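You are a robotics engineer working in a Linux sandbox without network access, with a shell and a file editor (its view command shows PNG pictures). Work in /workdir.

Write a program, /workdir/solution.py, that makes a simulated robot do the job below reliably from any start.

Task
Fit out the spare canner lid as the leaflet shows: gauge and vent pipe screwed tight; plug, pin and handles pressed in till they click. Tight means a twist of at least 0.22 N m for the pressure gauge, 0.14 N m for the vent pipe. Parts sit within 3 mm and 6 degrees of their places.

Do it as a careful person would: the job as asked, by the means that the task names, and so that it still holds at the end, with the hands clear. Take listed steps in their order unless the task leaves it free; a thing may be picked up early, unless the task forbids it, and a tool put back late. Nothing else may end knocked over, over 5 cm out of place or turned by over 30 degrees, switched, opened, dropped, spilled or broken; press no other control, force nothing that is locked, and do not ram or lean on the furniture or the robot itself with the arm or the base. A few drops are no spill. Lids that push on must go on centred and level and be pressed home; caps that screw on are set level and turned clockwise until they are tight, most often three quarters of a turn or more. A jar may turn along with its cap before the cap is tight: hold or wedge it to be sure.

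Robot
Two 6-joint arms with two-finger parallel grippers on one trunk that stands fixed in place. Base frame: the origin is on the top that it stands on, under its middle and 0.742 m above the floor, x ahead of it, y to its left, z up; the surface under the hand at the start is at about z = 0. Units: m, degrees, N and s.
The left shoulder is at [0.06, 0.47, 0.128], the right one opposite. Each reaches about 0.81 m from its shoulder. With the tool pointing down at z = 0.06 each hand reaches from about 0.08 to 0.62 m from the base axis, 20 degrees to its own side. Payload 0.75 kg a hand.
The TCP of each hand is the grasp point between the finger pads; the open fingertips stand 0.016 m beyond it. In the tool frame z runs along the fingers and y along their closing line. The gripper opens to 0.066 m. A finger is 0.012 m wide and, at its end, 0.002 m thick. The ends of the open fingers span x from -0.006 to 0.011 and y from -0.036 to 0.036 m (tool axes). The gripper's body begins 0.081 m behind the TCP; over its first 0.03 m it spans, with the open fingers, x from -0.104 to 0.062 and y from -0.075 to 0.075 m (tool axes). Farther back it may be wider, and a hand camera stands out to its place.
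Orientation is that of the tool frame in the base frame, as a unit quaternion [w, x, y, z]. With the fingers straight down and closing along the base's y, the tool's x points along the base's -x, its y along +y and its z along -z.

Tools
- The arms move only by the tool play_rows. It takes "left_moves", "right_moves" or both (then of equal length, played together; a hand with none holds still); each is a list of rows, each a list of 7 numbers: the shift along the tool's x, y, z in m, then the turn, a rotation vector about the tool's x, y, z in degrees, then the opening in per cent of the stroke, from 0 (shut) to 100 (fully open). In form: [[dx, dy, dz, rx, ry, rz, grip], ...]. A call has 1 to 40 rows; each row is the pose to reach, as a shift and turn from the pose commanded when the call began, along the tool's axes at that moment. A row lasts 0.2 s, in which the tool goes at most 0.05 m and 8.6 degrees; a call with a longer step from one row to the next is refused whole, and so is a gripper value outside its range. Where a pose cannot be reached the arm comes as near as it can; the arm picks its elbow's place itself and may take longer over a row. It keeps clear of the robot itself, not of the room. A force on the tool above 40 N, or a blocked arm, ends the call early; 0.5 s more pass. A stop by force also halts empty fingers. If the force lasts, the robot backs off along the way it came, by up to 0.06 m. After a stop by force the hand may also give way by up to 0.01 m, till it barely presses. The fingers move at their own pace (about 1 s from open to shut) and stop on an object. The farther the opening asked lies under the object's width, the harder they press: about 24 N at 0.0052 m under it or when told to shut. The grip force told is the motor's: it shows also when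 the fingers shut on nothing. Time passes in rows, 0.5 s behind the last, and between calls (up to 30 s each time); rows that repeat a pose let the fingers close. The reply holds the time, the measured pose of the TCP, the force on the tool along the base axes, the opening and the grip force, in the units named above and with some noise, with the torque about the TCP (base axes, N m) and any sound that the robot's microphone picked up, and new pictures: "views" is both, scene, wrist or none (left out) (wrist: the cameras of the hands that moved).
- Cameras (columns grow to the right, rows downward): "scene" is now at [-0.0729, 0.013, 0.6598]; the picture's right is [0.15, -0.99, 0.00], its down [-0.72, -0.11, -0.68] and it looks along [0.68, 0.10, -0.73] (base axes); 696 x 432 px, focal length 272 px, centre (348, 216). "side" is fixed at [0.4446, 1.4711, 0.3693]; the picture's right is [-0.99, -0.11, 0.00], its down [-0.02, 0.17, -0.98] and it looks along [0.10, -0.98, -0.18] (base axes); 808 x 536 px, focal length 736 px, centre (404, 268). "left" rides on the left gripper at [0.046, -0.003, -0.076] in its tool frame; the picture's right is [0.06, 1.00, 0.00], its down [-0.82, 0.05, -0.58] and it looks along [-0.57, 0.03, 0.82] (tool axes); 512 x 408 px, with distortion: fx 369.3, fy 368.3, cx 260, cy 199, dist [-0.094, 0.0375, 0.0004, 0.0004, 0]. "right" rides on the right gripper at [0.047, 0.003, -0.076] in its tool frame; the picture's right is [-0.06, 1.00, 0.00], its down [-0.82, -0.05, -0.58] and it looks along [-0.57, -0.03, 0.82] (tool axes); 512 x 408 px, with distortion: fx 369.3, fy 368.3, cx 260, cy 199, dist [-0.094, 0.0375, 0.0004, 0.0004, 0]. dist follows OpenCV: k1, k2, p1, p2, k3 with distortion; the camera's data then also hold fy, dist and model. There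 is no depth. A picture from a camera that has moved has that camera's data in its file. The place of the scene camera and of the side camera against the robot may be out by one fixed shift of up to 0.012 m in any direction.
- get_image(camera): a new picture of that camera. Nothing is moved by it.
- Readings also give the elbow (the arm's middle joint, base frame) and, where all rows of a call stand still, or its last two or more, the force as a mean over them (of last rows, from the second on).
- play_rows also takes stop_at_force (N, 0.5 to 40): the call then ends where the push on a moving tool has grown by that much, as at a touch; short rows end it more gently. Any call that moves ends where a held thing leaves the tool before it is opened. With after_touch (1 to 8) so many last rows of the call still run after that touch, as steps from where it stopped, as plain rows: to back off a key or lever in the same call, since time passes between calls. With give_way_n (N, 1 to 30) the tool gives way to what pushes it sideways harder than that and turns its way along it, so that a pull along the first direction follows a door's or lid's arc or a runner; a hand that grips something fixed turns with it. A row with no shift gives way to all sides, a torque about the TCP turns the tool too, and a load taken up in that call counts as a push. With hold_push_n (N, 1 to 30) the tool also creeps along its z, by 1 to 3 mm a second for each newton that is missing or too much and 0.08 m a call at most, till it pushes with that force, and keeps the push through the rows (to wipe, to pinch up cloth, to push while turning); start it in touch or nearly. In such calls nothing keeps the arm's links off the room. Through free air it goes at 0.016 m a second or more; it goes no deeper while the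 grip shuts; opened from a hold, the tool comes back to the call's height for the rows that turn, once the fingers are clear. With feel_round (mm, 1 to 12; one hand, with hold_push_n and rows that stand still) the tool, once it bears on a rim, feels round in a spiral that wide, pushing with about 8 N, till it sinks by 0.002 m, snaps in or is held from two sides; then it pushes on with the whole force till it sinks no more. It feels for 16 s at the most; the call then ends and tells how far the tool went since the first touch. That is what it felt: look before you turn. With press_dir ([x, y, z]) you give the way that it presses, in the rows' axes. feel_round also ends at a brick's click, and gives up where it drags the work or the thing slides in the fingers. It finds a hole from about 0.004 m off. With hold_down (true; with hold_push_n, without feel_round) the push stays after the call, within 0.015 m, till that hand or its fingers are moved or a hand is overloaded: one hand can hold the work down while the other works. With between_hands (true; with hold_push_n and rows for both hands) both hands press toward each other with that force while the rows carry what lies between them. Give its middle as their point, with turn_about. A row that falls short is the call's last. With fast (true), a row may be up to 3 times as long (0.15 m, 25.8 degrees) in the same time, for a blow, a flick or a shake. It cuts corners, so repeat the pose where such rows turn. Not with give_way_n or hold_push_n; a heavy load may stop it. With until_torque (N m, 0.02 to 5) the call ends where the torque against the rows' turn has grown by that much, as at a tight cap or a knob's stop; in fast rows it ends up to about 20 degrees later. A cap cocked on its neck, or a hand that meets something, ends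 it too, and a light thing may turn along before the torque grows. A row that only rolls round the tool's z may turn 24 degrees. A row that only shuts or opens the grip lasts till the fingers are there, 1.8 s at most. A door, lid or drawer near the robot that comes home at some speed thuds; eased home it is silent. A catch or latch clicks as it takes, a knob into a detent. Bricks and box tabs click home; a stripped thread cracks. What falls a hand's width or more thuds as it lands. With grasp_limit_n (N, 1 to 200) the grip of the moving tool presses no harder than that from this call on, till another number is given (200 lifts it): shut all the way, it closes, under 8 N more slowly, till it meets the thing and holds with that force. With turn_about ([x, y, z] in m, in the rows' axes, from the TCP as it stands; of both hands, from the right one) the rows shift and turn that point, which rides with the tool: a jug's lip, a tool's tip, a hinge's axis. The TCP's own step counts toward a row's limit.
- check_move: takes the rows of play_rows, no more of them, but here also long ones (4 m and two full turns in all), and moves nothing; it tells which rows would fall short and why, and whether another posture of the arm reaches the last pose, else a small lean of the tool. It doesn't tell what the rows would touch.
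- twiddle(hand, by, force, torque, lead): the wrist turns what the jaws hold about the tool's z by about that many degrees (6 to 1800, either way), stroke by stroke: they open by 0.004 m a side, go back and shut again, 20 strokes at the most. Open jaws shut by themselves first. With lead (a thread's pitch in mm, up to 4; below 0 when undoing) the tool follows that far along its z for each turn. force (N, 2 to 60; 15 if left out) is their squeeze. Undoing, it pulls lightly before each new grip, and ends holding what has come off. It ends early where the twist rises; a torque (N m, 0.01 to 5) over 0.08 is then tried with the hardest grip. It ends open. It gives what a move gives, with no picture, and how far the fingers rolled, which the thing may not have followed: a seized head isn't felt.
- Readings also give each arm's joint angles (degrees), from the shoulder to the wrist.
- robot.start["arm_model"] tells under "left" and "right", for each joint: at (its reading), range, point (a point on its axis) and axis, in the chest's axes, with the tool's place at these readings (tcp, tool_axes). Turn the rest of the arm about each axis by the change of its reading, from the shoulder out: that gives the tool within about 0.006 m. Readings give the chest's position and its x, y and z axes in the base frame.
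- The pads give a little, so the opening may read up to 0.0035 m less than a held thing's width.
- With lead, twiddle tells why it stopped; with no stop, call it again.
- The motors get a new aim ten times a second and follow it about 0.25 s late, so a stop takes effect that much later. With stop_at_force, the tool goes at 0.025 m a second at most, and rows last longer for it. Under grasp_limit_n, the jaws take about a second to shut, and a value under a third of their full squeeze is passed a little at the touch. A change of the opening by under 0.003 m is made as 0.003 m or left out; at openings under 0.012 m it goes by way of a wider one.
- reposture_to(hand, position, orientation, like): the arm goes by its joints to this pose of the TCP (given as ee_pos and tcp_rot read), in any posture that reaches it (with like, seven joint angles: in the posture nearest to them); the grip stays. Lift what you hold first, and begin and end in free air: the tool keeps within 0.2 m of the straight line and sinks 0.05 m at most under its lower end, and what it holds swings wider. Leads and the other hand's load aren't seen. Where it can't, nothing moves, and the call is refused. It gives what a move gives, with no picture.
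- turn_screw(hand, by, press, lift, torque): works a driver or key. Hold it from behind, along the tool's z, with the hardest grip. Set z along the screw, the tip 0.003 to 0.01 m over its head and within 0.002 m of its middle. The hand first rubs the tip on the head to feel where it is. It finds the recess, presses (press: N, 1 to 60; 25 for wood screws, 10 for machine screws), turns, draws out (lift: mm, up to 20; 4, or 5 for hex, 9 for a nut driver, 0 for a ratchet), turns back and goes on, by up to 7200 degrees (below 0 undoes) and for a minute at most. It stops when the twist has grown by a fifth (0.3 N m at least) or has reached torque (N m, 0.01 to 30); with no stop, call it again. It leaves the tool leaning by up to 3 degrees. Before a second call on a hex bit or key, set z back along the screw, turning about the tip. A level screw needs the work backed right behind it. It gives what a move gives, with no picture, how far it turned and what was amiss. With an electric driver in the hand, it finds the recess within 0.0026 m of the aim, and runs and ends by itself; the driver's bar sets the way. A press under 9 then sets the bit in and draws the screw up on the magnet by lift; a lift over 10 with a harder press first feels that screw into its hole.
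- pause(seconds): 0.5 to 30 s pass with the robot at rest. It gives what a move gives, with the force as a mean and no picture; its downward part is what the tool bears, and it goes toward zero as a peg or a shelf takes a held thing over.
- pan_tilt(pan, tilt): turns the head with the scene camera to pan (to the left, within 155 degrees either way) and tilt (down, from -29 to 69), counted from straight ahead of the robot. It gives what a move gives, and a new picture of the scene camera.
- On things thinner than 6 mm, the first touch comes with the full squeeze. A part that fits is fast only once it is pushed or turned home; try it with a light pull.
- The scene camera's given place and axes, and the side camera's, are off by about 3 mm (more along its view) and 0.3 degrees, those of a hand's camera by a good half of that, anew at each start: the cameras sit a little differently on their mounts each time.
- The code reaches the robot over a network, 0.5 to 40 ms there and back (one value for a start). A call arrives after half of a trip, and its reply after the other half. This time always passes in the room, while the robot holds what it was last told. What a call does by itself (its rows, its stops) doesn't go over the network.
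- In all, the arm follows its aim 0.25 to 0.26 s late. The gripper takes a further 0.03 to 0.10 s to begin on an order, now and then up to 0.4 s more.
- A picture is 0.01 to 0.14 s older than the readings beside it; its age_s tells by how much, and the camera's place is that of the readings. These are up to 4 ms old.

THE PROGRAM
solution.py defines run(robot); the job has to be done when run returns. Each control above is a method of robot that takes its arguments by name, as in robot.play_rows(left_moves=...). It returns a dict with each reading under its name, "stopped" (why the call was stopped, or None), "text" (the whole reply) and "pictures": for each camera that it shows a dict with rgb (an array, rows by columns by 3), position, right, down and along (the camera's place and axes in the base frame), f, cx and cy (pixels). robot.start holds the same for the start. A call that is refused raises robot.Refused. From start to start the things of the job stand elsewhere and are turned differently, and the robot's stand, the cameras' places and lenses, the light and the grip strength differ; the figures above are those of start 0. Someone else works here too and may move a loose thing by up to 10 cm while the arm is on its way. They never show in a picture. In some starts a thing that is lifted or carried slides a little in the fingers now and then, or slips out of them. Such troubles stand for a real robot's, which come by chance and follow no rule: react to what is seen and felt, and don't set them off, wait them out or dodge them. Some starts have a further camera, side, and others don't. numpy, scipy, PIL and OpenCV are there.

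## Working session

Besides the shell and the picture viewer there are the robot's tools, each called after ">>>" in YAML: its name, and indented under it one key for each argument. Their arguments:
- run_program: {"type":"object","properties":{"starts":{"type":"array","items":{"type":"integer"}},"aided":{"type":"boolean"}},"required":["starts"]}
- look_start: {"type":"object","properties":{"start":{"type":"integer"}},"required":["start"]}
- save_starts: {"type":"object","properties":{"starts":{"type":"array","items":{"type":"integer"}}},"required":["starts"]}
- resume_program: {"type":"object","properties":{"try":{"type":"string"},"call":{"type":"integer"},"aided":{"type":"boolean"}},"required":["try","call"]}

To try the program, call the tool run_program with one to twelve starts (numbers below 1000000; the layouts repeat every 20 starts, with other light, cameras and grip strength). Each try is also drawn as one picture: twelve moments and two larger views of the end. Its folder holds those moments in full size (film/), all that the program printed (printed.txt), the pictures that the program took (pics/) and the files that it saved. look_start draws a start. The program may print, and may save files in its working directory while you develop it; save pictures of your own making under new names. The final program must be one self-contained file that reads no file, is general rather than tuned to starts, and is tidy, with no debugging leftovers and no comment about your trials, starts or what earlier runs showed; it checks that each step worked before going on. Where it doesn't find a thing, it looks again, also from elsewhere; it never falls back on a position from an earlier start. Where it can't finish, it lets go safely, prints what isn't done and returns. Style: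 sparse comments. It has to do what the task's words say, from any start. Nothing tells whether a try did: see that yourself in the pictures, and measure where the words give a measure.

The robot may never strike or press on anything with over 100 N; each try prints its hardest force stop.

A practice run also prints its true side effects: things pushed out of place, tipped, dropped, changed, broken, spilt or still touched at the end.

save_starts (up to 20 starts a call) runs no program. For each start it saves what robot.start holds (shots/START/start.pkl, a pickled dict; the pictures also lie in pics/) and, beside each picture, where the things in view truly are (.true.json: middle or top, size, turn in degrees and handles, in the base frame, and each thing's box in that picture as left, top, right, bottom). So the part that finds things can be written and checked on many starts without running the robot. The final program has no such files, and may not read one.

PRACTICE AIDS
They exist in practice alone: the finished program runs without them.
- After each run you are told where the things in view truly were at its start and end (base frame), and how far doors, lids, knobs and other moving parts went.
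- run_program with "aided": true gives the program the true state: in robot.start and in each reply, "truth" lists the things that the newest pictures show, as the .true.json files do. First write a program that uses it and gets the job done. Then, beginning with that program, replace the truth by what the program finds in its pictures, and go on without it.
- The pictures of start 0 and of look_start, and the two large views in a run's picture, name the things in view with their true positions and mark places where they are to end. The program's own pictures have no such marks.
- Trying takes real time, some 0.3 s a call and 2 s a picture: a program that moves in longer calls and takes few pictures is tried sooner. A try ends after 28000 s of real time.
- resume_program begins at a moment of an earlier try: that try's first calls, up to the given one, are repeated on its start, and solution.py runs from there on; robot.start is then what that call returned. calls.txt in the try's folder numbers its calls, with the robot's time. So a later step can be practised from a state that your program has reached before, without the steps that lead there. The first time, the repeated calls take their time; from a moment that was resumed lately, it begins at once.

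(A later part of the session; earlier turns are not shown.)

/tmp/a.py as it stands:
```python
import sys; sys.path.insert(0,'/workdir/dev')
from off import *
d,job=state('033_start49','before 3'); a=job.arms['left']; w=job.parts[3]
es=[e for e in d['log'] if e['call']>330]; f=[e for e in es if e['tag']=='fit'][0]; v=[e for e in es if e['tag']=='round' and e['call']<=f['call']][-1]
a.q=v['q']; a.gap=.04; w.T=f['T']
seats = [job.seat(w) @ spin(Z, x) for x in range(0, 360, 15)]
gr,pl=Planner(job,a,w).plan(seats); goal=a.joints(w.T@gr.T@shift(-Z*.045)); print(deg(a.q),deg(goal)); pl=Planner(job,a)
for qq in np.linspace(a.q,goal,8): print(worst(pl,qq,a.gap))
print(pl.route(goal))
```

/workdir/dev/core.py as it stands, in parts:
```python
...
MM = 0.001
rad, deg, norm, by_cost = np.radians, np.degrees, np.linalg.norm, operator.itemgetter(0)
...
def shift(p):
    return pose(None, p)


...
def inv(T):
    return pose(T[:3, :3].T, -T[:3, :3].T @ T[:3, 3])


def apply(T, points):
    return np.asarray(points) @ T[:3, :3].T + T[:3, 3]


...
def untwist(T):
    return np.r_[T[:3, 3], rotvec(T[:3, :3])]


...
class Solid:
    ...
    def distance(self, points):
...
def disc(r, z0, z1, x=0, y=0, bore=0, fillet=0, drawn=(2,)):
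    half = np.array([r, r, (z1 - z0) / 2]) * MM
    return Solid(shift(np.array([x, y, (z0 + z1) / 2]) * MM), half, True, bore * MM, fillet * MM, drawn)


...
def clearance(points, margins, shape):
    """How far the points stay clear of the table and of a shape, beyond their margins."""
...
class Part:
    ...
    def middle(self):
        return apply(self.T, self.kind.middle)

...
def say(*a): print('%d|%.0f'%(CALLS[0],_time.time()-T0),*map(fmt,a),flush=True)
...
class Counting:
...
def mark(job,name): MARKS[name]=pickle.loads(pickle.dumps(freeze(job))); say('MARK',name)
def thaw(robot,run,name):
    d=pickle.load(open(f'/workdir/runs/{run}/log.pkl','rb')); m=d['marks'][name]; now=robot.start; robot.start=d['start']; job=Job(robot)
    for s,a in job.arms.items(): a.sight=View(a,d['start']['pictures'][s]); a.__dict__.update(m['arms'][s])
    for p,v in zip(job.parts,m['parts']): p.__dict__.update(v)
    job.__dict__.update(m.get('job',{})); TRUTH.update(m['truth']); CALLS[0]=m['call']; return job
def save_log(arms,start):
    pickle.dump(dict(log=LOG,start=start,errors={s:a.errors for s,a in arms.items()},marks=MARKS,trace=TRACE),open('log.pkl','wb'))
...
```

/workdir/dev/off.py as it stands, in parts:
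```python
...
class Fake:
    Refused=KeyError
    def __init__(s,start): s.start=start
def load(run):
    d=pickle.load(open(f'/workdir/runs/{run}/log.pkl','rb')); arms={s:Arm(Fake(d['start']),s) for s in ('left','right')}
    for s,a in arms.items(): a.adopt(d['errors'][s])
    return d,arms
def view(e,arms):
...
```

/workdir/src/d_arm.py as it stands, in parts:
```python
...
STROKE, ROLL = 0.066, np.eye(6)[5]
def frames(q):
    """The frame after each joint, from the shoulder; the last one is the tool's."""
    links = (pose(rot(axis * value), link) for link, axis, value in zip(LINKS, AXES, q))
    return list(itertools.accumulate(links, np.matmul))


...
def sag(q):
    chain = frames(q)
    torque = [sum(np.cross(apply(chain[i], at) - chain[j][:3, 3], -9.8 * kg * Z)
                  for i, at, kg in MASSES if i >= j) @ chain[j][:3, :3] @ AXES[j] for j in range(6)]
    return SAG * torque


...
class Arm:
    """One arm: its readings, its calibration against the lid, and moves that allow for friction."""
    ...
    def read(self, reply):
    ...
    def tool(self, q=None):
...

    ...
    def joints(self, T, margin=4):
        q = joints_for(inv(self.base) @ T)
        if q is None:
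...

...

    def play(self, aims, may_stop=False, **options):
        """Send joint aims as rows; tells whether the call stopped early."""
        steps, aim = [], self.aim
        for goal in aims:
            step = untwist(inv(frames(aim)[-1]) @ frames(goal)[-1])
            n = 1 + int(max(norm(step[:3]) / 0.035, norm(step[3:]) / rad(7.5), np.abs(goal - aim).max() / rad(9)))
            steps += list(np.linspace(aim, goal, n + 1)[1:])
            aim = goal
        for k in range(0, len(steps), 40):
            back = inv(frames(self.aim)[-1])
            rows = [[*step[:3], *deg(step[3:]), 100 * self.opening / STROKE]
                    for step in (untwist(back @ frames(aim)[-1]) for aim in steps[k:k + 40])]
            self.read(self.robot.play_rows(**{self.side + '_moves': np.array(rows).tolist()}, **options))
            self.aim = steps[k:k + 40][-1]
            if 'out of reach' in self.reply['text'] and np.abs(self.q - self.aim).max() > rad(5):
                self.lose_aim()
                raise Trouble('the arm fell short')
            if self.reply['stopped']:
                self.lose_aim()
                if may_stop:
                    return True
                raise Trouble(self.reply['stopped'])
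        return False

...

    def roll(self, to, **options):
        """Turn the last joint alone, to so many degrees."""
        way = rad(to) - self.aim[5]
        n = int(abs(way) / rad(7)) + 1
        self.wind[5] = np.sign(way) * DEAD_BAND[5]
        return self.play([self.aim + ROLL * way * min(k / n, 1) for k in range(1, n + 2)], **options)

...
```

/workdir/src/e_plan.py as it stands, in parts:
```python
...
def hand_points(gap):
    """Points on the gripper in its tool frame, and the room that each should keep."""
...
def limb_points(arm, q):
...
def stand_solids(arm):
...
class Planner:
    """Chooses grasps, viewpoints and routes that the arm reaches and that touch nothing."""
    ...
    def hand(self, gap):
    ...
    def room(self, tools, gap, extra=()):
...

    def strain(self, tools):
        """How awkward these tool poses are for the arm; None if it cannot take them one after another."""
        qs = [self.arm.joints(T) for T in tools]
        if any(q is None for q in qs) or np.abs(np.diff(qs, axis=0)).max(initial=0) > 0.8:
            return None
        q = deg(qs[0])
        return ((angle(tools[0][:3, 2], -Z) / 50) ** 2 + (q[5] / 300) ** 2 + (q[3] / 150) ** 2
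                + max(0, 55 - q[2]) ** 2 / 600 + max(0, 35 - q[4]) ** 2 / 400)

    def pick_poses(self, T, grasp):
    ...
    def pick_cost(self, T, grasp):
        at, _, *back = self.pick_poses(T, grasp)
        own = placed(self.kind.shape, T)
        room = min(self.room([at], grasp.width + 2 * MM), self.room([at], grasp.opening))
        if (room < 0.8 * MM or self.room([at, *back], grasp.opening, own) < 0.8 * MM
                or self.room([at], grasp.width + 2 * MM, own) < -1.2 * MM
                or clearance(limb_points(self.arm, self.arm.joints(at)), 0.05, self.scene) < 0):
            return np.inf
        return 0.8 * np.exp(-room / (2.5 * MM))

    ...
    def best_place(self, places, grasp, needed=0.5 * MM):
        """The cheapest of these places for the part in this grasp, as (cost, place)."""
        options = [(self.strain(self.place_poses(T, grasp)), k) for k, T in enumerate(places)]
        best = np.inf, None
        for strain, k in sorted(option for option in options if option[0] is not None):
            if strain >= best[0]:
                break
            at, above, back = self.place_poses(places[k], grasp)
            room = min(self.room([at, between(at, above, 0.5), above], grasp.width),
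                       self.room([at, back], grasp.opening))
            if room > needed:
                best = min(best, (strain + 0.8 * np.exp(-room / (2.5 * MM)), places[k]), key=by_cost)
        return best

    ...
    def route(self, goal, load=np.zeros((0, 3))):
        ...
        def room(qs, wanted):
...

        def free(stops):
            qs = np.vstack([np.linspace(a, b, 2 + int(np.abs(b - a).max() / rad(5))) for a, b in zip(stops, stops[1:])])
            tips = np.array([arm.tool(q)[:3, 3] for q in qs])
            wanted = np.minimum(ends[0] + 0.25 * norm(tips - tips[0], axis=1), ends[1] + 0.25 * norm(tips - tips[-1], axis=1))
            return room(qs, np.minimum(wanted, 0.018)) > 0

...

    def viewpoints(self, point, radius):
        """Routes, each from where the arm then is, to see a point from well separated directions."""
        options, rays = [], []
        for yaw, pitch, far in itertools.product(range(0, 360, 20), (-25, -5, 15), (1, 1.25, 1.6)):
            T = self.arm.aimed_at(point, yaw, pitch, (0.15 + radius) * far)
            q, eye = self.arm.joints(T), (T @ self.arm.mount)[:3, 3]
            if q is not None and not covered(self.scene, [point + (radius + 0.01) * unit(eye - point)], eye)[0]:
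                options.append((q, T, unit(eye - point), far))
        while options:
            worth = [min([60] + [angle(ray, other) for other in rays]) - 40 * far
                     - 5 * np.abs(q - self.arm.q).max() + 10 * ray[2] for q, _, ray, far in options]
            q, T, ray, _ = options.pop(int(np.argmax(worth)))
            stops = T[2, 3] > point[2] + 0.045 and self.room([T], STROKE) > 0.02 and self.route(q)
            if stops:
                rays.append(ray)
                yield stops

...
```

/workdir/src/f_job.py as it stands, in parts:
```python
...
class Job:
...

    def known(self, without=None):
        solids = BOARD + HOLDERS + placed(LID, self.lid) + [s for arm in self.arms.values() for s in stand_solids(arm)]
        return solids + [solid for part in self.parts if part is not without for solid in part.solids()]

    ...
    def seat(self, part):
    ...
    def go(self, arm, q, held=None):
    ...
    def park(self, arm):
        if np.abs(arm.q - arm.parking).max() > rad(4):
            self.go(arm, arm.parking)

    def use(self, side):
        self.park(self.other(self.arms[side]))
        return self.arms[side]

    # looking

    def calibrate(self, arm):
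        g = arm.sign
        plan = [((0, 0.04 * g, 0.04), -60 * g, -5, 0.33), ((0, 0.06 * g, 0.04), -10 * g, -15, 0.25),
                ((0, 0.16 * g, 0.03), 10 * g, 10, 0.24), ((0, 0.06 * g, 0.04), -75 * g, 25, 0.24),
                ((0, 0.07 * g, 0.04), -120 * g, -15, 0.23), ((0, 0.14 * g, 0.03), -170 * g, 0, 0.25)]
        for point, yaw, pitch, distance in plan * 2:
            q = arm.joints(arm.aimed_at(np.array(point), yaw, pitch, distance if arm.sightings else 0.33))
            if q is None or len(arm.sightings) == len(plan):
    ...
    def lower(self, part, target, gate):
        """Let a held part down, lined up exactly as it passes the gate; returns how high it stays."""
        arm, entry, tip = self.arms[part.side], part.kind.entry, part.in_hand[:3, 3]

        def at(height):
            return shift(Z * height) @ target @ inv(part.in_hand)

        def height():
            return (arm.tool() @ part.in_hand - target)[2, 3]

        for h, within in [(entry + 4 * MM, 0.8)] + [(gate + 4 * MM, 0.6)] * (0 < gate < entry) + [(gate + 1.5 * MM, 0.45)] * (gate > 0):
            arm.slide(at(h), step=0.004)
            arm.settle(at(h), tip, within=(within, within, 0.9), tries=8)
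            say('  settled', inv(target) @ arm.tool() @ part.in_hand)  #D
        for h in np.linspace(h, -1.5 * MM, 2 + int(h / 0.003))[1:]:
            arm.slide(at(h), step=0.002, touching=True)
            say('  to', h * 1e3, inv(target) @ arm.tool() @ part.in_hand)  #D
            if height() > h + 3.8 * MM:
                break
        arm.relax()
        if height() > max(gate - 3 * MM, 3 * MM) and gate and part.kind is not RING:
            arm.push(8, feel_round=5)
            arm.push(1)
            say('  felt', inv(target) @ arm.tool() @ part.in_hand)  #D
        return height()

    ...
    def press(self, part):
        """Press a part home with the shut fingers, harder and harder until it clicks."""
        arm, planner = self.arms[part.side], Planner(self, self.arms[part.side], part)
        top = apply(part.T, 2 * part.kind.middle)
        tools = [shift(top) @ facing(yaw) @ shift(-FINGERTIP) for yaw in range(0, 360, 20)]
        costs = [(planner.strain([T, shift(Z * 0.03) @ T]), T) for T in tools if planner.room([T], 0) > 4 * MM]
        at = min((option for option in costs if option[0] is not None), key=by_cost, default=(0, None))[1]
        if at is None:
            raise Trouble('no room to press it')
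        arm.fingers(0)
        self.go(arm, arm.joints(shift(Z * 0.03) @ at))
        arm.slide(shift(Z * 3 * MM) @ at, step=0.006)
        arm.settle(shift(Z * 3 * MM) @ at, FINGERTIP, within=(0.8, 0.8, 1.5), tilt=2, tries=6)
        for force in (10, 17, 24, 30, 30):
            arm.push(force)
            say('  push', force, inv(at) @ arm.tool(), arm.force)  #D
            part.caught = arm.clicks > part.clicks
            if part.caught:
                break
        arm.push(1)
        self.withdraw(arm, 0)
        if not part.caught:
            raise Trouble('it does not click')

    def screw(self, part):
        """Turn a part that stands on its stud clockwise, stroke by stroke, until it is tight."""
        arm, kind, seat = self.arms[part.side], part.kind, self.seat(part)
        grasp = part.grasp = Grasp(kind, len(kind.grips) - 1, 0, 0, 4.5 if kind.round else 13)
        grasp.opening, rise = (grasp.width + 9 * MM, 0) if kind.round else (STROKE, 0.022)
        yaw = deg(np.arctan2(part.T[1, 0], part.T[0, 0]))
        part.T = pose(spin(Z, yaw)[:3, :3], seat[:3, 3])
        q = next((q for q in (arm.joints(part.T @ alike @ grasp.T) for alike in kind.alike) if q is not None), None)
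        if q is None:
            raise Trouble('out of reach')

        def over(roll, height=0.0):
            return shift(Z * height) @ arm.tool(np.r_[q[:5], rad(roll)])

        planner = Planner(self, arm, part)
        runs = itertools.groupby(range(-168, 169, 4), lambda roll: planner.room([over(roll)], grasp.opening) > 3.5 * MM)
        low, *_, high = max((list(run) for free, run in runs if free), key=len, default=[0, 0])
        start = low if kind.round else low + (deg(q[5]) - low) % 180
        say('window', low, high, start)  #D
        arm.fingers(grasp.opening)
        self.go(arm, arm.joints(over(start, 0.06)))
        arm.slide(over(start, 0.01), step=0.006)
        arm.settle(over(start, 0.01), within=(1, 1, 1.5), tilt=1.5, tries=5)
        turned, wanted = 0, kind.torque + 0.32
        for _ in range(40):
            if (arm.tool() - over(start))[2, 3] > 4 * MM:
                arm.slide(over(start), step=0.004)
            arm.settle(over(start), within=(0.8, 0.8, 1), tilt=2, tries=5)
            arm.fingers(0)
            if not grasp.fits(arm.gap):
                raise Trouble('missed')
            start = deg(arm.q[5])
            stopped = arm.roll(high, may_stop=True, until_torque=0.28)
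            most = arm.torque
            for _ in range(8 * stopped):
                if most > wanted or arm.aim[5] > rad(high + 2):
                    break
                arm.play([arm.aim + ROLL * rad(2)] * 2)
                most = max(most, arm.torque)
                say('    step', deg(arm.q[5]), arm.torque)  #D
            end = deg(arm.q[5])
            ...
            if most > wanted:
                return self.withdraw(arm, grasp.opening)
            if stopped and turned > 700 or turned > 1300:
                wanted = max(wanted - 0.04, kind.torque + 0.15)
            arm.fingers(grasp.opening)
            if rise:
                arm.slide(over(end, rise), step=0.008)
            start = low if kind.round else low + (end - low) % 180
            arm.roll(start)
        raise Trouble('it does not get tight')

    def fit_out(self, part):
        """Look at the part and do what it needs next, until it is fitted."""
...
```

```bash
cd /workdir && python3 - <<'EOF'
import re
def sub(f,a,b,n=1):
    s=open(f).read(); assert s.count(a)>=1,(f,a); open(f,'w').write(s.replace(a,b) if n==0 else s.replace(a,b,n))
f='src/e_plan.py'
s=open(f).read()
i=s.index("        def free(stops):"); j=s.index("    def viewpoints")
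s=s[:i]+'''        def free(a, b):
            qs = np.linspace(a, b, 2 + int(np.abs(b - a).max() / rad(5)))
            tips = np.array([arm.tool(q)[:3, 3] for q in qs])
            wanted = [least + 0.25 * norm(tips - arm.tool(q)[:3, 3], axis=1) for least, q in zip(ends, (arm.q, goal))]
            return room(qs, np.minimum(np.minimum(*wanted), 0.018)) > 0

        def ways_out(q):
            T = arm.tool(q)
            ways = [arm.joints(shift(Z * up) @ T @ shift(-Z * back), margin=1)
                    for up, back in ((0.03, 0), (0.07, 0), (0.12, 0), (0, 0.04), (0.04, 0.05), (0.1, 0.05))]
            ways += [q + rad([0, -lift, 0.35 * lift, 0, 0, 0]) for lift in (8, 16, 26, 38)]
            return [q] + [way for way in ways if way is not None and way[1] > rad(-45)
                          and np.abs(way - q).max() < 1.2 and free(q, way)]

        if not arm.may_go(goal):
            return None
        if free(arm.q, goal):
            return [goal]
        ways = [[arm.q, a, b, goal] for a, b in itertools.product(ways_out(arm.q), ways_out(goal))]
        ways.sort(key=lambda stops: np.abs(np.diff(stops, axis=0)[:, :5]).max(1).sum())
        return next((stops[1:] for stops in ways if free(*stops[1:3])), None)

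'''+s[j:]
open(f,'w').write(s)
sub(f,'''                or clearance(limb_points(self.arm, self.arm.joints(at)), 0.05, self.scene) < 0):''',
'''                or clearance(limb_points(self.arm, self.arm.joints(at)), 0.05, self.scene) < 0
                or not all(self.arm.may_go(self.arm.joints(tool)) for tool in (at, above, back[-1]))):''')
sub(f,"at, _, *back = self.pick_poses(T, grasp)","at, above, *back = self.pick_poses(T, grasp)")
sub(f,'''            if room > needed:''','''            if room > needed and all(self.arm.may_go(self.arm.joints(tool)) for tool in (at, above, back)):''')
f='src/d_arm.py'
sub(f,'''    def play(self, aims, may_stop=False, **options):''','''    def rows(self, aims):
        back = inv(frames(self.aim)[-1])
        steps = np.array([untwist(back @ frames(aim)[-1]) for aim in aims])
        rows = np.c_[steps[:, :3], deg(steps[:, 3:]), np.full(len(steps), 100 * self.opening / STROKE)]
        return {self.side + '_moves': rows.tolist()}

    def may_go(self, q):
        """Close to its own stand the robot refuses some poses; it is asked about those."""
        if q[2] < rad(128):
            return True
        aims = [*np.linspace(self.aim, q - sag(q), 8)[1:], q - sag(q) + rad([0, 0, 0.8, 0, 0, 0])]
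        return '8' not in self.robot.check_move(**self.rows(aims))['text'].split('(')[0]

    def play(self, aims, may_stop=False, **options):''')
sub(f,'''            back = inv(frames(self.aim)[-1])
            rows = [[*step[:3], *deg(step[3:]), 100 * self.opening / STROKE]
                    for step in (untwist(back @ frames(aim)[-1]) for aim in steps[k:k + 40])]
            self.read(self.robot.play_rows(**{self.side + '_moves': np.array(rows).tolist()}, **options))
''','''            self.read(self.robot.play_rows(**self.rows(steps[k:k + 40]), **options))
''')
sub(f,'''            steps += list(np.linspace(aim, goal, n + 1)[1:])''','''            steps += list(np.linspace(aim, goal, 1 + (n if (goal - aim)[:5].any() else 1))[1:])''')
sub(f,'''    def roll(self, to, **options):''','''    def roll(self, to, pace, **options):''')
sub(f,'''n = int(abs(way) / rad(7)) + 1''','''n = int(abs(way) / rad(pace)) + 1''')
f='src/f_job.py'
sub(f,'''        for h, within in [(entry + 4 * MM, 0.8)] + [(gate + 4 * MM, 0.6)] * (0 < gate < entry) + [(gate + 1.5 * MM, 0.45)] * (gate > 0):
''','''        stages = [(entry + 4 * MM, 0.8)]
        if gate:
            stages += [(gate + 4 * MM, 0.6), (gate + 1.5 * MM, 0.45)][int(gate >= entry):]
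        for h, within in stages:
''')
sub(f,"arm.roll(high, may_stop","arm.roll(high, 7, may_stop")
sub(f,"arm.roll(start)","arm.roll(start, 20)")
sub(f,'''        self.go(arm, arm.joints(over(start, 0.06)))
''','''        self.go(arm, arm.joints(over(start, 0.042), margin=0))
''')
sub(f,'''        arm, kind, seat = self.arms[part.side], part.kind, self.seat(part)
''','''        arm, kind, seat = self.use_nearer(part), part.kind, self.seat(part)
''')
sub(f,'''        arm, planner = self.arms[part.side], Planner(self, self.arms[part.side], part)
        top =''','''        arm = self.use_nearer(part)
        planner, top = Planner(self, arm, part),''')
sub(f,'''    # looking
''','''    def use_nearer(self, part):
        part.side = min(self.arms, key=lambda side: norm(self.arms[side].base[:3, 3] - part.middle()))
        return self.use(part.side)

    # looking
''')
f='dev/off.py'
sub(f,'''    def __init__(s,start): s.start=start
''','''    def __init__(s,start): s.start=start
def _may(a,q):
    P=apply(frames(q)[-1],hand_points(.04)[0]); return disc(100,-140,-55).distance(P).min()>.015
Arm.may_go=_may
''')
EOF
grep -n "planner, top" -A3 src/f_job.py; grep -n "clicks" src/*.py
```

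```text
345:        planner, top = Planner(self, arm, part), apply(part.T, 2 * part.kind.middle)
346-        tools = [shift(top) @ facing(yaw) @ shift(-FINGERTIP) for yaw in range(0, 360, 20)]
347-        costs = [(planner.strain([T, shift(Z * 0.03) @ T]), T) for T in tools if planner.room([T], 0) > 4 * MM]
348-        at = min((option for option in costs if option[0] is not None), key=by_cost, default=(0, None))[1]
src/b_shapes.py:200:        self.leads, self.views, self.tried, self.clicks = [], [], [], 0
src/d_arm.py:61:        self.clicks, self.surveys, self.sight = 0, 0, None
src/d_arm.py:88:        self.clicks += any(word in str(reply.get('heard')) for word in ('snap', 'click'))
src/f_job.py:218:        part.taken_at, part.clicks = arm.tool(), arm.clicks
src/f_job.py:343:        """Press a part home with the shut fingers, harder and harder until it clicks."""
src/f_job.py:358:            part.caught = arm.clicks > part.clicks
```

```bash
cd /workdir && cat > dev/ed.py <<'EOF'
def sub(f,a,b,n=1):
    f='/workdir/'+(f if '/' in f else {'a':'src/a_math.py','b':'src/b_shapes.py','c':'src/c_vision.py','d':'src/d_arm.py','e':'src/e_plan.py','f':'src/f_job.py'}[f])
    s=open(f).read(); assert s.count(a)>=1,(f,a); assert n==0 or s.count(a)==1,('many',a); open(f,'w').write(s.replace(a,b))
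def cut(f,a,b,new):
    f='/workdir/'+(f if '/' in f else {'a':'src/a_math.py','b':'src/b_shapes.py','c':'src/c_vision.py','d':'src/d_arm.py','e':'src/e_plan.py','f':'src/f_job.py'}[f])
    s=open(f).read(); assert s.count(a)==1,(s.count(a),a); i=s.index(a); j=s.index(b,i) if b else len(s); open(f,'w').write(s[:i]+new+s[j:])
EOF
PYTHONPATH=dev python3 - <<'EOF'
from ed import *
cut('d','    def may_go','    def play','''    def may_go(self, q):
        """Asks the robot whether it would let the arm go there, with a little to spare."""
        aims = [*np.linspace(self.aim, q - sag(q), 8)[1:], q - sag(q) + rad([0, 0, 0.8, 0, 0, 0])]
        return str(len(aims)) not in self.robot.check_move(**self.rows(aims))['text'].split('(')[0]

''')
sub('e','''    def strain(self, tools):''','''    def allowed(self, *tools):
        """Close to its own body the robot refuses some poses."""
        points, stand = self.hand(STROKE)[0], stand_solids(self.arm)
        return all(min(solid.distance(apply(T, points)).min() for solid in stand) > 0.055
                   or self.arm.may_go(self.arm.joints(T, margin=-9)) for T in tools)

    def strain(self, tools):''')
sub('e','not all(self.arm.may_go(self.arm.joints(tool)) for tool in (at, above, back[-1]))','not self.allowed(at, above, back[-1])')
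sub('e','all(self.arm.may_go(self.arm.joints(tool)) for tool in (at, above, back))','self.allowed(at, above, back)')
sub('e','if not arm.may_go(goal):','if not self.allowed(arm.tool(goal)):')
sub('f','part.clicks = arm.tool(), arm.clicks','part.clicks = arm.tool(), self.clicks()')
sub('f','arm.clicks > part.clicks','self.clicks() > part.clicks')
sub('f','''    def known(self''','''    def clicks(self):
        return sum(arm.clicks for arm in self.arms.values())

    def known(self''')
EOF
cat > dev/res.py <<'EOF'
def run(robot):
    robot=Counting(robot); job=thaw(robot,RUN,NAME); start=pickle.load(open(f'/workdir/runs/{RUN}/log.pkl','rb'))['start']
    try:
        for k in ORDER or range(int(NAME.split()[1]),10):
            mark(job,'before %d'%k); job.fit_out(job.parts[k])
        [job.park(a) for a in job.arms.values()]; say('ALL DONE')
    except (Lost,Trouble) as e: say('GAVE UP',e)
    finally: save_log(job.arms,start)
EOF
cat > dev/mkres.sh <<'EOF'
#!/bin/bash
# mkres.sh run k [order]
cd /workdir; (echo "RUN='$1'; NAME='before $2'; ORDER=[$3]"; cat dev/res.py) > /tmp/res.py; dev/mk.sh /tmp/res.py; grep "MARK before $2" runs/$1/printed.txt
EOF
chmod +x dev/mkres.sh; dev/mkres.sh 033_start41 4; python3 /tmp/a.py | tail -1; (python3 dev/p1.py 0 > /tmp/p0.txt 2>&1; python3 dev/p1.py 1 > /tmp/p1.txt 2>&1) &
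```

```text
384|1073 MARK before 4
[array([-0.7826, -0.2277,  2.161 ,  0.0747,  1.4767, -2.8744]), array([-0.3375, -0.4871,  2.5851, -0.2082,  1.1115,  0.8536]), array([-0.3375, -0.4871,  2.5851, -0.2082,  1.1115,  0.8536])]
```

>>> resume_program:
  try: "033_start41"
  call: 384
  aided: true

```text
start 41: the program ran to its end; ended at 1591 s after 821 calls; force stops 0; side effects: none; picture: runs/036_start41/film.png
truly, at the start (base frame, m): gauge washer middle [0.345, -0.315, 0.022], turned -90.0 degrees; regulator weight middle [0.303, 0.379, 0.025], turned 18.0 degrees; weight ring middle [0.27, 0.23, 0.024], turned -90.0 degrees; weight ring middle [0.27, 0.315, 0.024], turned -90.0 degrees; pressure gauge middle [0.428, -0.237, 0.02], turned 81.0 degrees; vent pipe middle [0.086, 0.245, 0.015], turned -151.0 degrees; safety plug middle [0.277, -0.356, 0.022], turned 57.0 degrees; lock pin middle [0.441, -0.128, 0.008], turned 53.0 degrees; lid handle middle [0.181, 0.266, 0.023], turned -131.0 degrees; lid handle middle [0.109, -0.342, 0.023], turned -130.0 degrees; spare canner lid middle [0.245, -0.005, 0.042], turned -90.0 degrees; canner board middle [0.255, -0.005, 0.016], turned -90.0 degrees; canner leaflet middle [0.536, 0.225, 0.133], turned -89.0 degrees
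truly, at the end (base frame, m): gauge washer middle [0.245, -0.005, 0.058], turned -63.0 degrees; regulator weight middle [0.246, 0.066, 0.098], turned 19.0 degrees; weight ring middle [0.245, 0.066, 0.081], turned -149.0 degrees; weight ring middle [0.246, 0.066, 0.088], turned -153.0 degrees; pressure gauge middle [0.245, -0.006, 0.099], turned -112.0 degrees; vent pipe middle [0.246, 0.066, 0.075], turned -8.0 degrees; safety plug middle [0.245, -0.078, 0.064], turned 92.0 degrees; lock pin middle [0.173, -0.006, 0.067], turned -18.0 degrees; lid handle middle [0.246, 0.154, 0.039], turned -90.0 degrees; lid handle middle [0.244, -0.166, 0.039], turned 90.0 degrees; canner leaflet middle [0.536, 0.225, 0.133], turned -89.0 degrees
501 pre 0.87 152 0.77 [-1.0 -0.2 -1.9 -0.4 2.4 0.1] [-0.8 0.1 -0.0 0.1 0.4 0.2]
1045|1503 at [-0.4 0.2 -0.1 -0.0 -0.0 -0.5]
1046|1505 grip [-0.2 0.2 0.5 0.1 0.2 -0.5] 29.40 30.00 32.90
1048|1509 held 0.93 183 [0.4 -0.0 -0.1 0.0 0.2 -0.1] 29.40 true-est (-0.97 0.16 0.96) tilt 0/1.0 yaw -131.0
1050|1514 held 0.93 182 [0.0 -0.0 0.1 0.1 -0.2 -0.0] 29.40 true-est (-1.03 0.21 -0.03) tilt 1/0.4 yaw -91.0
1050|1514 aside 0.38 55 (0.65 -0.12 0.15)
1051|1517   settled [-0.2 0.4 14.1 0.1 -0.0 0.5]
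1056|1522   settled [0.2 -0.1 11.8 0.2 -0.1 -0.1]
1057|1523   to 9.70 [-1.1 -0.3 11.5 0.1 0.1 -0.2]
1058|1524   to 6.90 [-1.0 0.4 8.8 0.4 0.6 -0.0]
1059|1525   to 4.10 [-1.2 0.5 6.4 0.2 0.5 -0.0]
1060|1527   to 1.30 [-0.5 -0.0 3.2 0.2 0.5 -0.0]
1061|1530   to -1.50 [-0.3 -0.2 0.7 -0.0 0.2 -0.1]
1071|1548 lid 0.63 357 [0.4 -1.1 0.0 0.0 -0.0 -0.2]
1071|1548 examine handle 3 (0.82) (0.74 158.84 39.44) true-est (0.26 0.16 0.56) tilt 0/3.8 yaw -91.0
1071|1548 off [-0.2 0.2 0.2 0.0 -5.9 179.1] 3.78
1077|1560   push 10 [-3.6 -0.2 -1.6 -0.3 -2.5 0.0] (-1.80 -0.20 12.60)
1078|1562   SOUND heard snap
1078|1562   push 17 [-3.3 -0.7 -1.0 -0.3 -2.9 0.2] (-2.40 5.50 18.60)
1080|1565 MARK before 9
1091|1590 examine handle 3 (0.80) (-136.52 -337.50 21.48) true-est (0.52 0.50 1.52) tilt 0/2.1 yaw -130.0
1164|1617 plan handle 2.79 (4, -40, 4, 0) direct
1168|1623 pre 0.81 179 0.79 [-2.0 -1.4 -0.2 -2.0 1.4 0.0] [-0.8 -0.8 -0.3 -1.3 0.4 0.1]
1171|1627 at [0.3 -0.4 -0.1 0.0 -0.1 0.1]
1172|1628 grip [0.3 -0.8 -0.4 0.1 -0.2 -0.1] 29.10 30.00 32.80
1174|1631 held 0.78 245 [-1.1 0.0 0.3 -0.0 1.8 -0.3] 29.10 true-est (-0.77 0.43 1.04) tilt 1/2.0 yaw -131.0
1176|1641 held 0.71 244 [0.1 0.2 -0.4 -0.0 -0.2 -0.1] 29.10 true-est (0.43 -0.20 0.65) tilt 2/0.2 yaw 90.0
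1176|1642 aside 0.65 27 (-0.30 0.07 0.61)
1178|1645   settled [-0.1 0.3 15.4 0.1 0.2 0.1]
1182|1649   settled [0.0 -0.2 13.2 0.3 -0.5 -0.0]
1183|1650   to 9.70 [0.9 1.4 11.3 0.4 0.1 0.2]
1184|1652   to 6.90 [1.6 1.9 10.8 0.6 -0.2 0.1]
1186|1676   STOPPED stopped in row 3 (right hand): it sank and bears again, or is held from two sides; the commanded pose is now the measured one
1187|1679   felt [-0.5 1.0 -2.7 1.4 -0.7 -0.1]
1196|1694 lid 0.60 426 [-0.2 -1.1 0.0 -0.0 -0.0 -0.3]
1196|1694 examine handle 3 (0.77) (-1.48 -159.91 39.06) true-est (0.48 -1.09 0.94) tilt 0/4.0 yaw 89.0
1196|1694 off [-0.4 0.9 -0.2 -3.9 -0.3 -0.7] 3.95
1202|1707   SOUND heard snap
1202|1707   push 10 [-1.1 0.4 -1.4 0.1 -0.4 -0.2] (-4.00 -5.70 15.30)
1205|1713 ALL DONE
```

```bash
cd /workdir && cut -c1-170 runs/036_start41/printed.txt | head -150; cat /tmp/p0.txt /tmp/p1.txt
```

```text
384|825 MARK before 4
390|843 examine ring 3 (0.80) (25.03 235.34 24.94) true-est (-0.03 -0.34 -0.94) tilt 0/0.2 yaw -90.0
391|849 plan ring 0.45 (0, 0, 9, 0) direct
394|853 pre 0.74 306 0.77 [0.1 -0.3 -0.1 -0.5 -1.0 0.0] [-0.1 -0.1 -0.1 -0.1 -0.2 0.0]
398|857 at [0.2 0.4 0.7 0.2 -0.4 -0.5]
399|859 grip [-0.2 0.8 -0.8 0.0 -0.6 -0.5] 42.60 45.00 32.70
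401|863 held 0.69 386 [-0.6 0.0 -1.2 0.0 0.4 0.0] 42.60 true-est (-0.27 -0.10 -1.05) tilt 0/0.8 yaw -90.0
403|869 held 0.67 387 [-0.0 0.0 -0.0 0.1 -0.2 -0.0] 42.60 true-est (-0.06 -0.41 -1.50) tilt 1/0.4 yaw -150.0
403|869 aside 0.65 443 (-0.19 0.16 0.21)
406|873   settled [0.2 -0.7 48.5 -0.3 0.0 0.1]
413|881   settled [-0.0 0.5 27.9 0.2 0.0 0.1]
415|884   settled [0.0 -0.2 26.0 0.1 0.1 -0.1]
416|885   to 22.24 [-0.0 0.5 21.3 -0.2 -0.3 0.1]
417|886   to 19.27 [-0.5 0.7 19.4 -0.1 -0.2 -0.1]
418|888   to 16.30 [-0.3 0.6 15.8 -0.1 -0.2 -0.0]
419|889   to 13.34 [-0.5 0.7 13.2 -0.2 -0.3 -0.0]
420|891   to 10.37 [-0.2 0.8 9.9 -0.1 -0.2 -0.0]
421|892   to 7.40 [-0.0 0.6 7.4 -0.1 -0.2 0.0]
422|894   to 4.43 [0.2 0.6 4.1 -0.1 -0.1 0.0]
423|897   to 1.47 [0.5 0.4 1.8 -0.1 -0.1 0.0]
424|900   to -1.50 [0.2 0.4 0.1 -0.2 -0.0 0.1]
436|918 lid 0.66 538 [-0.1 -1.1 0.0 0.0 -0.0 -0.3]
436|918 examine ring 3 (0.83) (-0.44 72.21 81.94) true-est (0.44 -0.21 -0.94) tilt 0/0.3 yaw -149.0
436|918 off [-1.1 1.4 1.1 0.1 -0.3 53.3] 0.29
436|918 MARK before 5
442|935 examine ring 3 (0.78) (25.22 320.45 25.17) true-est (-0.22 -0.45 -1.17) tilt 0/0.1 yaw -90.0
442|939 plan ring 1.10 (0, 0, 2.5, 0) direct
446|952 pre 0.77 295 0.78 [-0.3 -0.5 0.4 -1.5 0.6 0.0] [-0.2 -0.3 0.2 -0.5 0.2 0.0]
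450|957 at [0.3 -0.1 0.5 0.1 0.0 0.1]
451|960 grip [1.9 0.5 0.3 -0.2 0.6 0.4] 43.80 45.00 32.50
453|964 held 0.73 374 [1.9 -0.0 -0.4 -0.1 -0.5 -0.0] 43.80 true-est (-0.33 -0.97 -1.96) tilt 1/0.5 yaw -90.0
455|971 held 0.70 374 [0.0 -0.0 -0.0 -0.1 -0.0 0.0] 43.80 true-est (0.41 -0.13 -0.59) tilt 1/0.6 yaw -152.0
455|972 aside 0.61 272 (-0.41 -0.10 -0.06)
456|973   settled [0.6 -0.3 49.4 -0.2 -0.3 0.1]
458|977   settled [-0.4 0.2 20.8 -0.2 0.0 -0.0]
464|982   settled [-0.1 -0.2 19.0 0.2 0.2 -0.0]
465|983   to 15.39 [1.6 0.9 16.7 0.6 -0.4 0.0]
466|985   to 12.57 [1.5 0.9 15.8 0.6 -0.5 0.1]
467|988   to 9.76 [1.5 1.2 15.3 0.6 -0.5 0.1]
471|1000 held 0.70 352 [-0.3 -0.0 0.2 0.1 10.1 0.0] 43.80 true-est (0.62 -0.32 -1.10) tilt 10/10.5 yaw -168.0
473|1003 held 0.73 353 [0.0 -0.0 -0.0 0.1 0.0 -0.0] 43.80 true-est (0.85 -0.34 -0.58) tilt 1/0.5 yaw -152.0
473|1004 aside 0.59 290 (-0.27 -0.34 0.02)
482|1013   settled [-0.6 -0.3 48.5 -0.1 0.1 0.1]
485|1018   settled [-0.5 -0.0 19.9 -0.3 0.3 -0.0]
487|1020   settled [0.2 -0.2 17.8 -0.0 -0.2 -0.3]
488|1021   to 15.39 [-0.8 -0.1 16.6 0.3 0.3 0.2]
489|1023   to 12.57 [0.1 0.8 14.6 0.3 0.2 0.1]
490|1025   to 9.76 [0.2 0.3 11.4 0.2 0.2 0.1]
491|1026   to 6.94 [0.1 0.2 8.9 0.2 0.2 0.1]
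492|1027   to 4.13 [0.0 0.4 5.6 0.2 0.2 0.2]
493|1029   to 1.31 [0.2 0.1 3.2 0.2 0.2 0.2]
494|1030   to -1.50 [0.4 0.6 0.1 0.3 0.3 0.1]
504|1047 lid 0.68 422 [-0.3 -1.1 0.0 0.0 -0.0 -0.1]
504|1047 examine ring 3 (0.77) (1.05 71.00 88.60) true-est (-0.05 -0.00 -0.60) tilt 0/0.2 yaw -152.0
504|1047 off [0.8 0.2 0.8 0.1 -0.2 44.2] 0.18
504|1047 MARK before 6
512|1066 examine plug 3 (0.92) (31.93 -350.84 21.80) true-est (0.07 -0.16 0.20) tilt 0/0.9 yaw 57.0
512|1067 plan plug 0.32 (0, 0, 4, 0) direct
515|1075 pre 0.88 72 0.93 [0.3 0.3 -0.1 1.3 -0.3 -0.0] [0.1 0.3 -0.3 1.0 -0.4 -0.0]
517|1077 at [0.3 0.5 -0.6 0.2 -0.1 -0.3]
518|1079 grip [1.1 0.2 0.7 0.3 0.3 -0.3] 20.10 22.00 33.00
520|1083 held 0.90 56 [1.2 -0.1 1.2 0.0 -0.4 -0.0] 20.10 true-est (-0.72 -0.20 0.62) tilt 1/1.8 yaw 57.0
522|1089 held 0.89 56 [-0.2 -0.2 0.3 0.0 -0.7 -0.0] 20.10 true-est (-0.57 -0.17 0.35) tilt 2/0.5 yaw 93.0
522|1089 aside 0.60 136 (0.10 -0.33 0.04)
524|1091   settled [0.7 0.2 10.5 0.5 -0.0 0.0]
533|1101   settled [0.8 0.9 7.5 -0.3 -0.5 -0.1]
534|1103   to 4.63 [1.0 -0.0 4.1 0.2 -0.3 -0.1]
535|1106   to 1.57 [0.5 0.4 2.1 0.5 -0.0 -0.3]
536|1108   to -1.50 [0.4 0.5 -0.3 0.7 0.2 -0.4]
546|1125 lid 0.64 487 [-0.2 -1.5 0.0 0.0 -0.0 -0.2]
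546|1125 examine plug 3 (0.89) (-0.72 -73.11 64.88) true-est (0.72 0.11 0.12) tilt 0/0.6 yaw 92.0
546|1125 off [-0.2 0.5 0.9 0.0 -0.6 6.5] 0.59
550|1133   push 10 [-0.8 -0.2 -1.1 0.1 -0.8 0.5] (-0.40 -1.30 16.10)
551|1136   push 17 [-0.8 0.1 -0.9 0.0 -0.8 0.6] (-0.70 -2.80 15.30)
552|1140   SOUND heard snap
552|1140   push 24 [-0.4 -0.5 -0.1 0.1 -0.9 0.7] (-3.10 -6.80 27.20)
554|1145 MARK before 7
561|1165 examine pin 3 (0.81) (196.13 -122.75 9.07) true-est (-0.13 -0.25 -1.07) tilt 90/90.8 yaw 53.0
777|1238 plan pin 6.95 (0, -90, 2.5, 0) set down
780|1245 pre 0.82 89 0.84 [0.1 -0.1 0.2 0.8 0.1 0.0] [0.1 -0.1 0.1 0.7 0.0 -0.0]
791|1254 at [0.4 0.4 0.1 -0.6 0.2 -0.0]
792|1255 grip [-0.1 0.2 0.1 -0.4 -0.0 0.2] 13.50 15.00 33.50
794|1258 held 0.79 67 [-0.8 -0.1 0.1 -0.0 -0.0 -0.0] 13.50 true-est (-0.09 0.21 -0.76) tilt 90/90.7 yaw 52.0
796|1265 held 0.87 67 [0.1 -0.0 -0.0 -0.0 0.5 -0.0] 13.50 true-est (-0.02 0.51 -0.13) tilt 89/89.4 yaw 119.0
797|1266   settled [10.5 -3.2 0.2 -0.0 0.2 0.3]
798|1267   to 7.35 [7.4 -0.8 0.2 -0.1 -0.1 -0.4]
799|1268   to 4.40 [5.2 -0.0 -0.0 -0.0 -0.1 -0.4]
800|1269   to 1.45 [2.0 0.3 0.4 -0.1 -0.0 -0.5]
801|1271   to -1.50 [0.6 0.7 0.5 -0.1 -0.0 -0.5]
811|1291 examine pin 3 (0.85) (-102.11 -168.31 19.88) true-est (0.11 0.31 0.12) tilt 90/91.1 yaw 120.0
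979|1359 plan pin 3.85 (0, 47, 4, 0) direct
982|1364 pre 0.83 84 0.86 [-0.4 -0.4 -1.0 0.2 1.0 -0.0] [-0.3 -0.2 -0.4 0.1 0.5 0.0]
984|1366 at [-0.2 -0.3 0.1 -0.2 -0.1 -0.1]
985|1368 grip [1.9 -2.3 0.1 0.3 0.4 0.2] 13.20 15.00 32.90
987|1371 held 0.68 76 [6.6 -0.1 -0.9 0.0 2.9 0.0] 13.20 true-est (-2.78 -1.73 5.27) tilt 90/93.7 yaw 120.0
989|1382 held 0.70 75 [1.6 -0.1 -0.3 0.0 1.6 0.0] 13.20 true-est (1.76 -6.56 2.15) tilt 3/1.9 yaw -19.0
989|1383 aside 0.51 559 (0.47 0.28 0.01)
998|1392   settled [0.8 1.9 10.0 0.1 -0.0 -0.6]
1005|1399   settled [-0.2 -0.3 7.8 -0.0 0.1 -0.1]
1006|1402   to 4.70 [0.0 0.3 3.9 -0.5 -0.0 -0.2]
1007|1405   to 1.60 [-0.4 0.8 4.0 -0.1 0.3 -0.0]
1008|1408   to -1.50 [-0.8 0.9 3.3 -0.1 0.4 -0.2]
1010|1429   STOPPED stopped in row 3 (right hand): it sank and bears again, or is held from two sides; the commanded pose is now the measured one
1011|1431   felt [-8.5 0.2 -2.9 0.2 1.5 -1.1]
1023|1448 lid 0.68 577 [0.5 -1.2 0.0 -0.0 -0.0 -0.1]
1023|1451 examine pin 3 (0.10 0.86) (-71.69 -0.58 67.60) true-est (-0.31 -0.42 0.40) tilt 0/0.8 yaw -18.0
1023|1451 off [-0.1 0.3 0.7 -0.3 -0.7 -46.9] 0.74
1028|1459   push 10 [-0.7 -0.5 -1.1 -0.1 -0.5 0.0] (-0.20 0.10 13.80)
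1029|1462   push 17 [-0.9 -0.7 -1.1 -0.2 -1.1 0.1] (-1.60 -4.70 15.40)
1030|1464   SOUND heard snap
1030|1464   push 24 [-0.6 -0.9 -0.2 -0.4 -1.0 0.1] (-1.90 -6.30 24.90)
1032|1468 MARK before 8
1040|1489 examine handle 3 (0.83) (-64.02 271.39 23.34) true-est (0.02 -0.39 -0.34) tilt 0/1.2 yaw -131.0
1040|1491 plan handle 1.26 (0, -25, 6, 180) direct
1043|1501 pre 0.87 152 0.77 [-1.0 -0.2 -1.9 -0.4 2.4 0.1] [-0.8 0.1 -0.0 0.1 0.4 0.2]
1045|1503 at [-0.4 0.2 -0.1 -0.0 -0.0 -0.5]
1046|1505 grip [-0.2 0.2 0.5 0.1 0.2 -0.5] 29.40 30.00 32.90
1048|1509 held 0.93 183 [0.4 -0.0 -0.1 0.0 0.2 -0.1] 29.40 true-est (-0.97 0.16 0.96) tilt 0/1.0 yaw -131.0
1050|1514 held 0.93 182 [0.0 -0.0 0.1 0.1 -0.2 -0.0] 29.40 true-est (-1.03 0.21 -0.03) tilt 1/0.4 yaw -91.0
1050|1514 aside 0.38 55 (0.65 -0.12 0.15)
1051|1517   settled [-0.2 0.4 14.1 0.1 -0.0 0.5]
1056|1522   settled [0.2 -0.1 11.8 0.2 -0.1 -0.1]
1057|1523   to 9.70 [-1.1 -0.3 11.5 0.1 0.1 -0.2]
1058|1524   to 6.90 [-1.0 0.4 8.8 0.4 0.6 -0.0]
1059|1525   to 4.10 [-1.2 0.5 6.4 0.2 0.5 -0.0]
1060|1527   to 1.30 [-0.5 -0.0 3.2 0.2 0.5 -0.0]
1061|1530   to -1.50 [-0.3 -0.2 0.7 -0.0 0.2 -0.1]
1071|1548 lid 0.63 357 [0.4 -1.1 0.0 0.0 -0.0 -0.2]
1071|1548 examine handle 3 (0.82) (0.74 158.84 39.44) true-est (0.26 0.16 0.56) tilt 0/3.8 yaw -91.0
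1071|1548 off [-0.2 0.2 0.2 0.0 -5.9 179.1] 3.78
1077|1560   push 10 [-3.6 -0.2 -1.6 -0.3 -2.5 0.0] (-1.80 -0.20 12.60)
1078|1562   SOUND heard snap
1078|1562   push 17 [-3.3 -0.7 -1.0 -0.3 -2.9 0.2] (-2.40 5.50 18.60)
1080|1565 MARK before 9
1091|1590 examine handle 3 (0.80) (-136.52 -337.50 21.48) true-est (0.52 0.50 1.52) tilt 0/2.1 yaw -130.0
1164|1617 plan handle 2.79 (4, -40, 4, 0) direct
1168|1623 pre 0.81 179 0.79 [-2.0 -1.4 -0.2 -2.0 1.4 0.0] [-0.8 -0.8 -0.3 -1.3 0.4 0.1]
1171|1627 at [0.3 -0.4 -0.1 0.0 -0.1 0.1]
1172|1628 grip [0.3 -0.8 -0.4 0.1 -0.2 -0.1] 29.10 30.00 32.80
1174|1631 held 0.78 245 [-1.1 0.0 0.3 -0.0 1.8 -0.3] 29.10 true-est (-0.77 0.43 1.04) tilt 1/2.0 yaw -131.0
1176|1641 held 0.71 244 [0.1 0.2 -0.4 -0.0 -0.2 -0.1] 29.10 true-est (0.43 -0.20 0.65) tilt 2/0.2 yaw 90.0
1176|1642 aside 0.65 27 (-0.30 0.07 0.61)
1178|1645   settled [-0.1 0.3 15.4 0.1 0.2 0.1]
1182|1649   settled [0.0 -0.2 13.2 0.3 -0.5 -0.0]
1183|1650   to 9.70 [0.9 1.4 11.3 0.4 0.1 0.2]
1184|1652   to 6.90 [1.6 1.9 10.8 0.6 -0.2 0.1]
1186|1676   STOPPED stopped in row 3 (right hand): it sank and bears again, or is held from two sides; the commanded pose is now the measured one
1187|1679   felt [-0.5 1.0 -2.7 1.4 -0.7 -0.1]
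1196|1694 lid 0.60 426 [-0.2 -1.1 0.0 -0.0 -0.0 -0.3]
1196|1694 examine handle 3 (0.77) (-1.48 -159.91 39.06) true-est (0.48 -1.09 0.94) tilt 0/4.0 yaw 89.0
21 |wa 0.6:0 |ga 3.3:75 |ve 2.9:-54 |we -0.2:0 |ri 0.5:0 |ri 0.8:0 |pl 0.3:0 |pi 4.0:-54 |ha 1.4:-25 |ha NONE 283s
23 |wa 0.6:0 |ga 4.1:-62 |ve 0.4:0 |we -0.1:0 |ri 0.5:0 |ri 0.8:0 |pl 0.3:0 |pi 5.6:75R2 |ha 1.2:-12 |ha 0.3:0 34s
26 |wa 0.6:0 |ga 3.5:62 |ve 3.4:47 |we -0.2:0 |ri 0.5:0 |ri 0.8:0 |pl 0.3:0 |pi 7.8:-130 3.5:47 |ha 1.6:-25 |ha 0.4:0 71s
28 |wa 0.6:0 |ga 2.8:-47 |ve 2.6:54 |we 3.0:-62 |ri 0.5:0 |ri 0.8:0 |pl 0.3:0 |pi 3.2:54R2 |ha 6.6:150 2.5:-47 |ha 0.2:0 78s
30 |wa 0.6:0 |ga 2.8:47 |ve 2.6:-47 |we -0.1:0 |ri 0.5:0 |ri 0.9:0 |pl 0.3:0 |pi 3.4:-62 |ha 1.1:-25 |ha 0.2:0 17s
32 |wa 0.6:0 |ga 4.0:75 |ve 2.6:54 |we -0.2:0 |ri 0.5:0 |ri 0.8:0 |pl 0.3:0 |pi 3.2:54R2 |ha 1.2:-12 |ha 0.2:0 20s
34 |wa 0.6:0 |ga 3.3:47 |ve 0.5:0 |we 5.2:75 |ri 0.5:0 |ri 0.8:0 |pl 0.3:0 |pi 9.2:150 3.8:54 |ha 1.4:-25 |ha 0.3:0 105s
36 |wa 0.6:0 |ga 4.0:62 |ve 3.5:-54 |we -0.2:0 |ri 0.5:0 |ri 0.8:0 |pl 0.3:0 |pi 3.5:54 |ha 1.3:-25 |ha 0.4:0 42s
38 |wa 0.6:0 |ga 6.1:-130 2.7:54 |ve 2.7:62 |we 2.9:-54 |ri 0.5:0 |ri 0.8:0 |pl 8.1:140 3.2:-62 |pi 3.5:54 |ha 2.2:-33 |ha 0.3:0 73s
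40 |wa 0.6:0 |ga 2.7:54 |ve 2.6:47 |we -0.2:0 |ri 0.4:0 |ri 0.8:0 |pl 0.3:0 |pi 3.1:54R2 |ha 1.4:-25 |ha 0.2:0 18s
22 |wa 0.6:0 |ga 3.0:62 |ve 3.4:62 |we -0.2:0 |ri 0.5:0 |ri 0.8:0 |pl 0.3:0 |pi 4.4:-62R2 |ha 2.3:-12 |ha 0.4:0 38s
25 |wa 0.8:0 |ga 4.9:105 2.8:-47 |ve NONE |we -0.2:0 |ri 0.4:0 |ri 0.8:0 |pl 0.3:0 |pi 6.6:-90 3.4:47R2 |ha 1.7:-25 |ha 0.3:0 90s
27 |wa 0.6:0 |ga 3.2:62 |ve NONE |we -0.2:0 |ri 0.4:0 |ri 0.8:0 |pl 0.3:0 |pi 3.3:-54R2 |ha 1.1:-25 |ha 0.4:0 28s
29 |wa 0.6:0 |ga 3.0:-62 |ve 2.5:-54 |we 0.5:-12 |ri 0.5:0 |ri 0.8:0 |pl 0.3:0 |pi 3.7:47 |ha 1.3:-25 |ha 0.3:0 39s
31 |wa 0.6:0 |ga 6.2:130 2.9:-62 |ve 2.7:-54 |we 3.2:62 |ri 0.5:0 |ri 0.8:0 |pl 0.3:0 |pi 3.3:54R2 |ha 1.3:-25 |ha 0.2:0 23s
33 |wa 0.6:0 |ga NONE |ve 3.6:-54 |we -0.2:0 |ri 0.5:0 |ri 0.8:0 |pl 1.9:33 |pi 4.0:75R2 |ha 1.5:-25 |ha 0.3:0 61s
35 |wa 0.6:0 |ga 2.7:54 |ve 2.3:40 |we 0.3:0 |ri 0.5:0 |ri 0.8:0 |pl 0.9:0 |pi 3.0:47 |ha 1.4:12 |ha NONE 45s
37 |wa 0.6:0 |ga 2.5:47 |ve 2.7:54 |we -0.2:0 |ri 0.5:0 |ri 0.8:0 |pl 0.3:0 |pi 8.3:-130 3.5:62 |ha 1.3:-25 |ha 0.3:0 76s
39 |wa 0.6:0 |ga NONE |ve 2.7:47 |we -0.2:0 |ri 0.5:0 |ri 0.8:0 |pl 0.3:0 |pi 3.2:54R2 |ha 1.4:-25 |ha 0.4:0 27s
44 |wa 0.6:0 |ga 2.2:-40 |ve 4.0:75 |we -0.2:0 |ri 0.5:0 |ri 0.8:0 |pl 0.3:0 |pi 3.4:-33 |ha 1.4:-25 |ha 0.4:0 35s
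```

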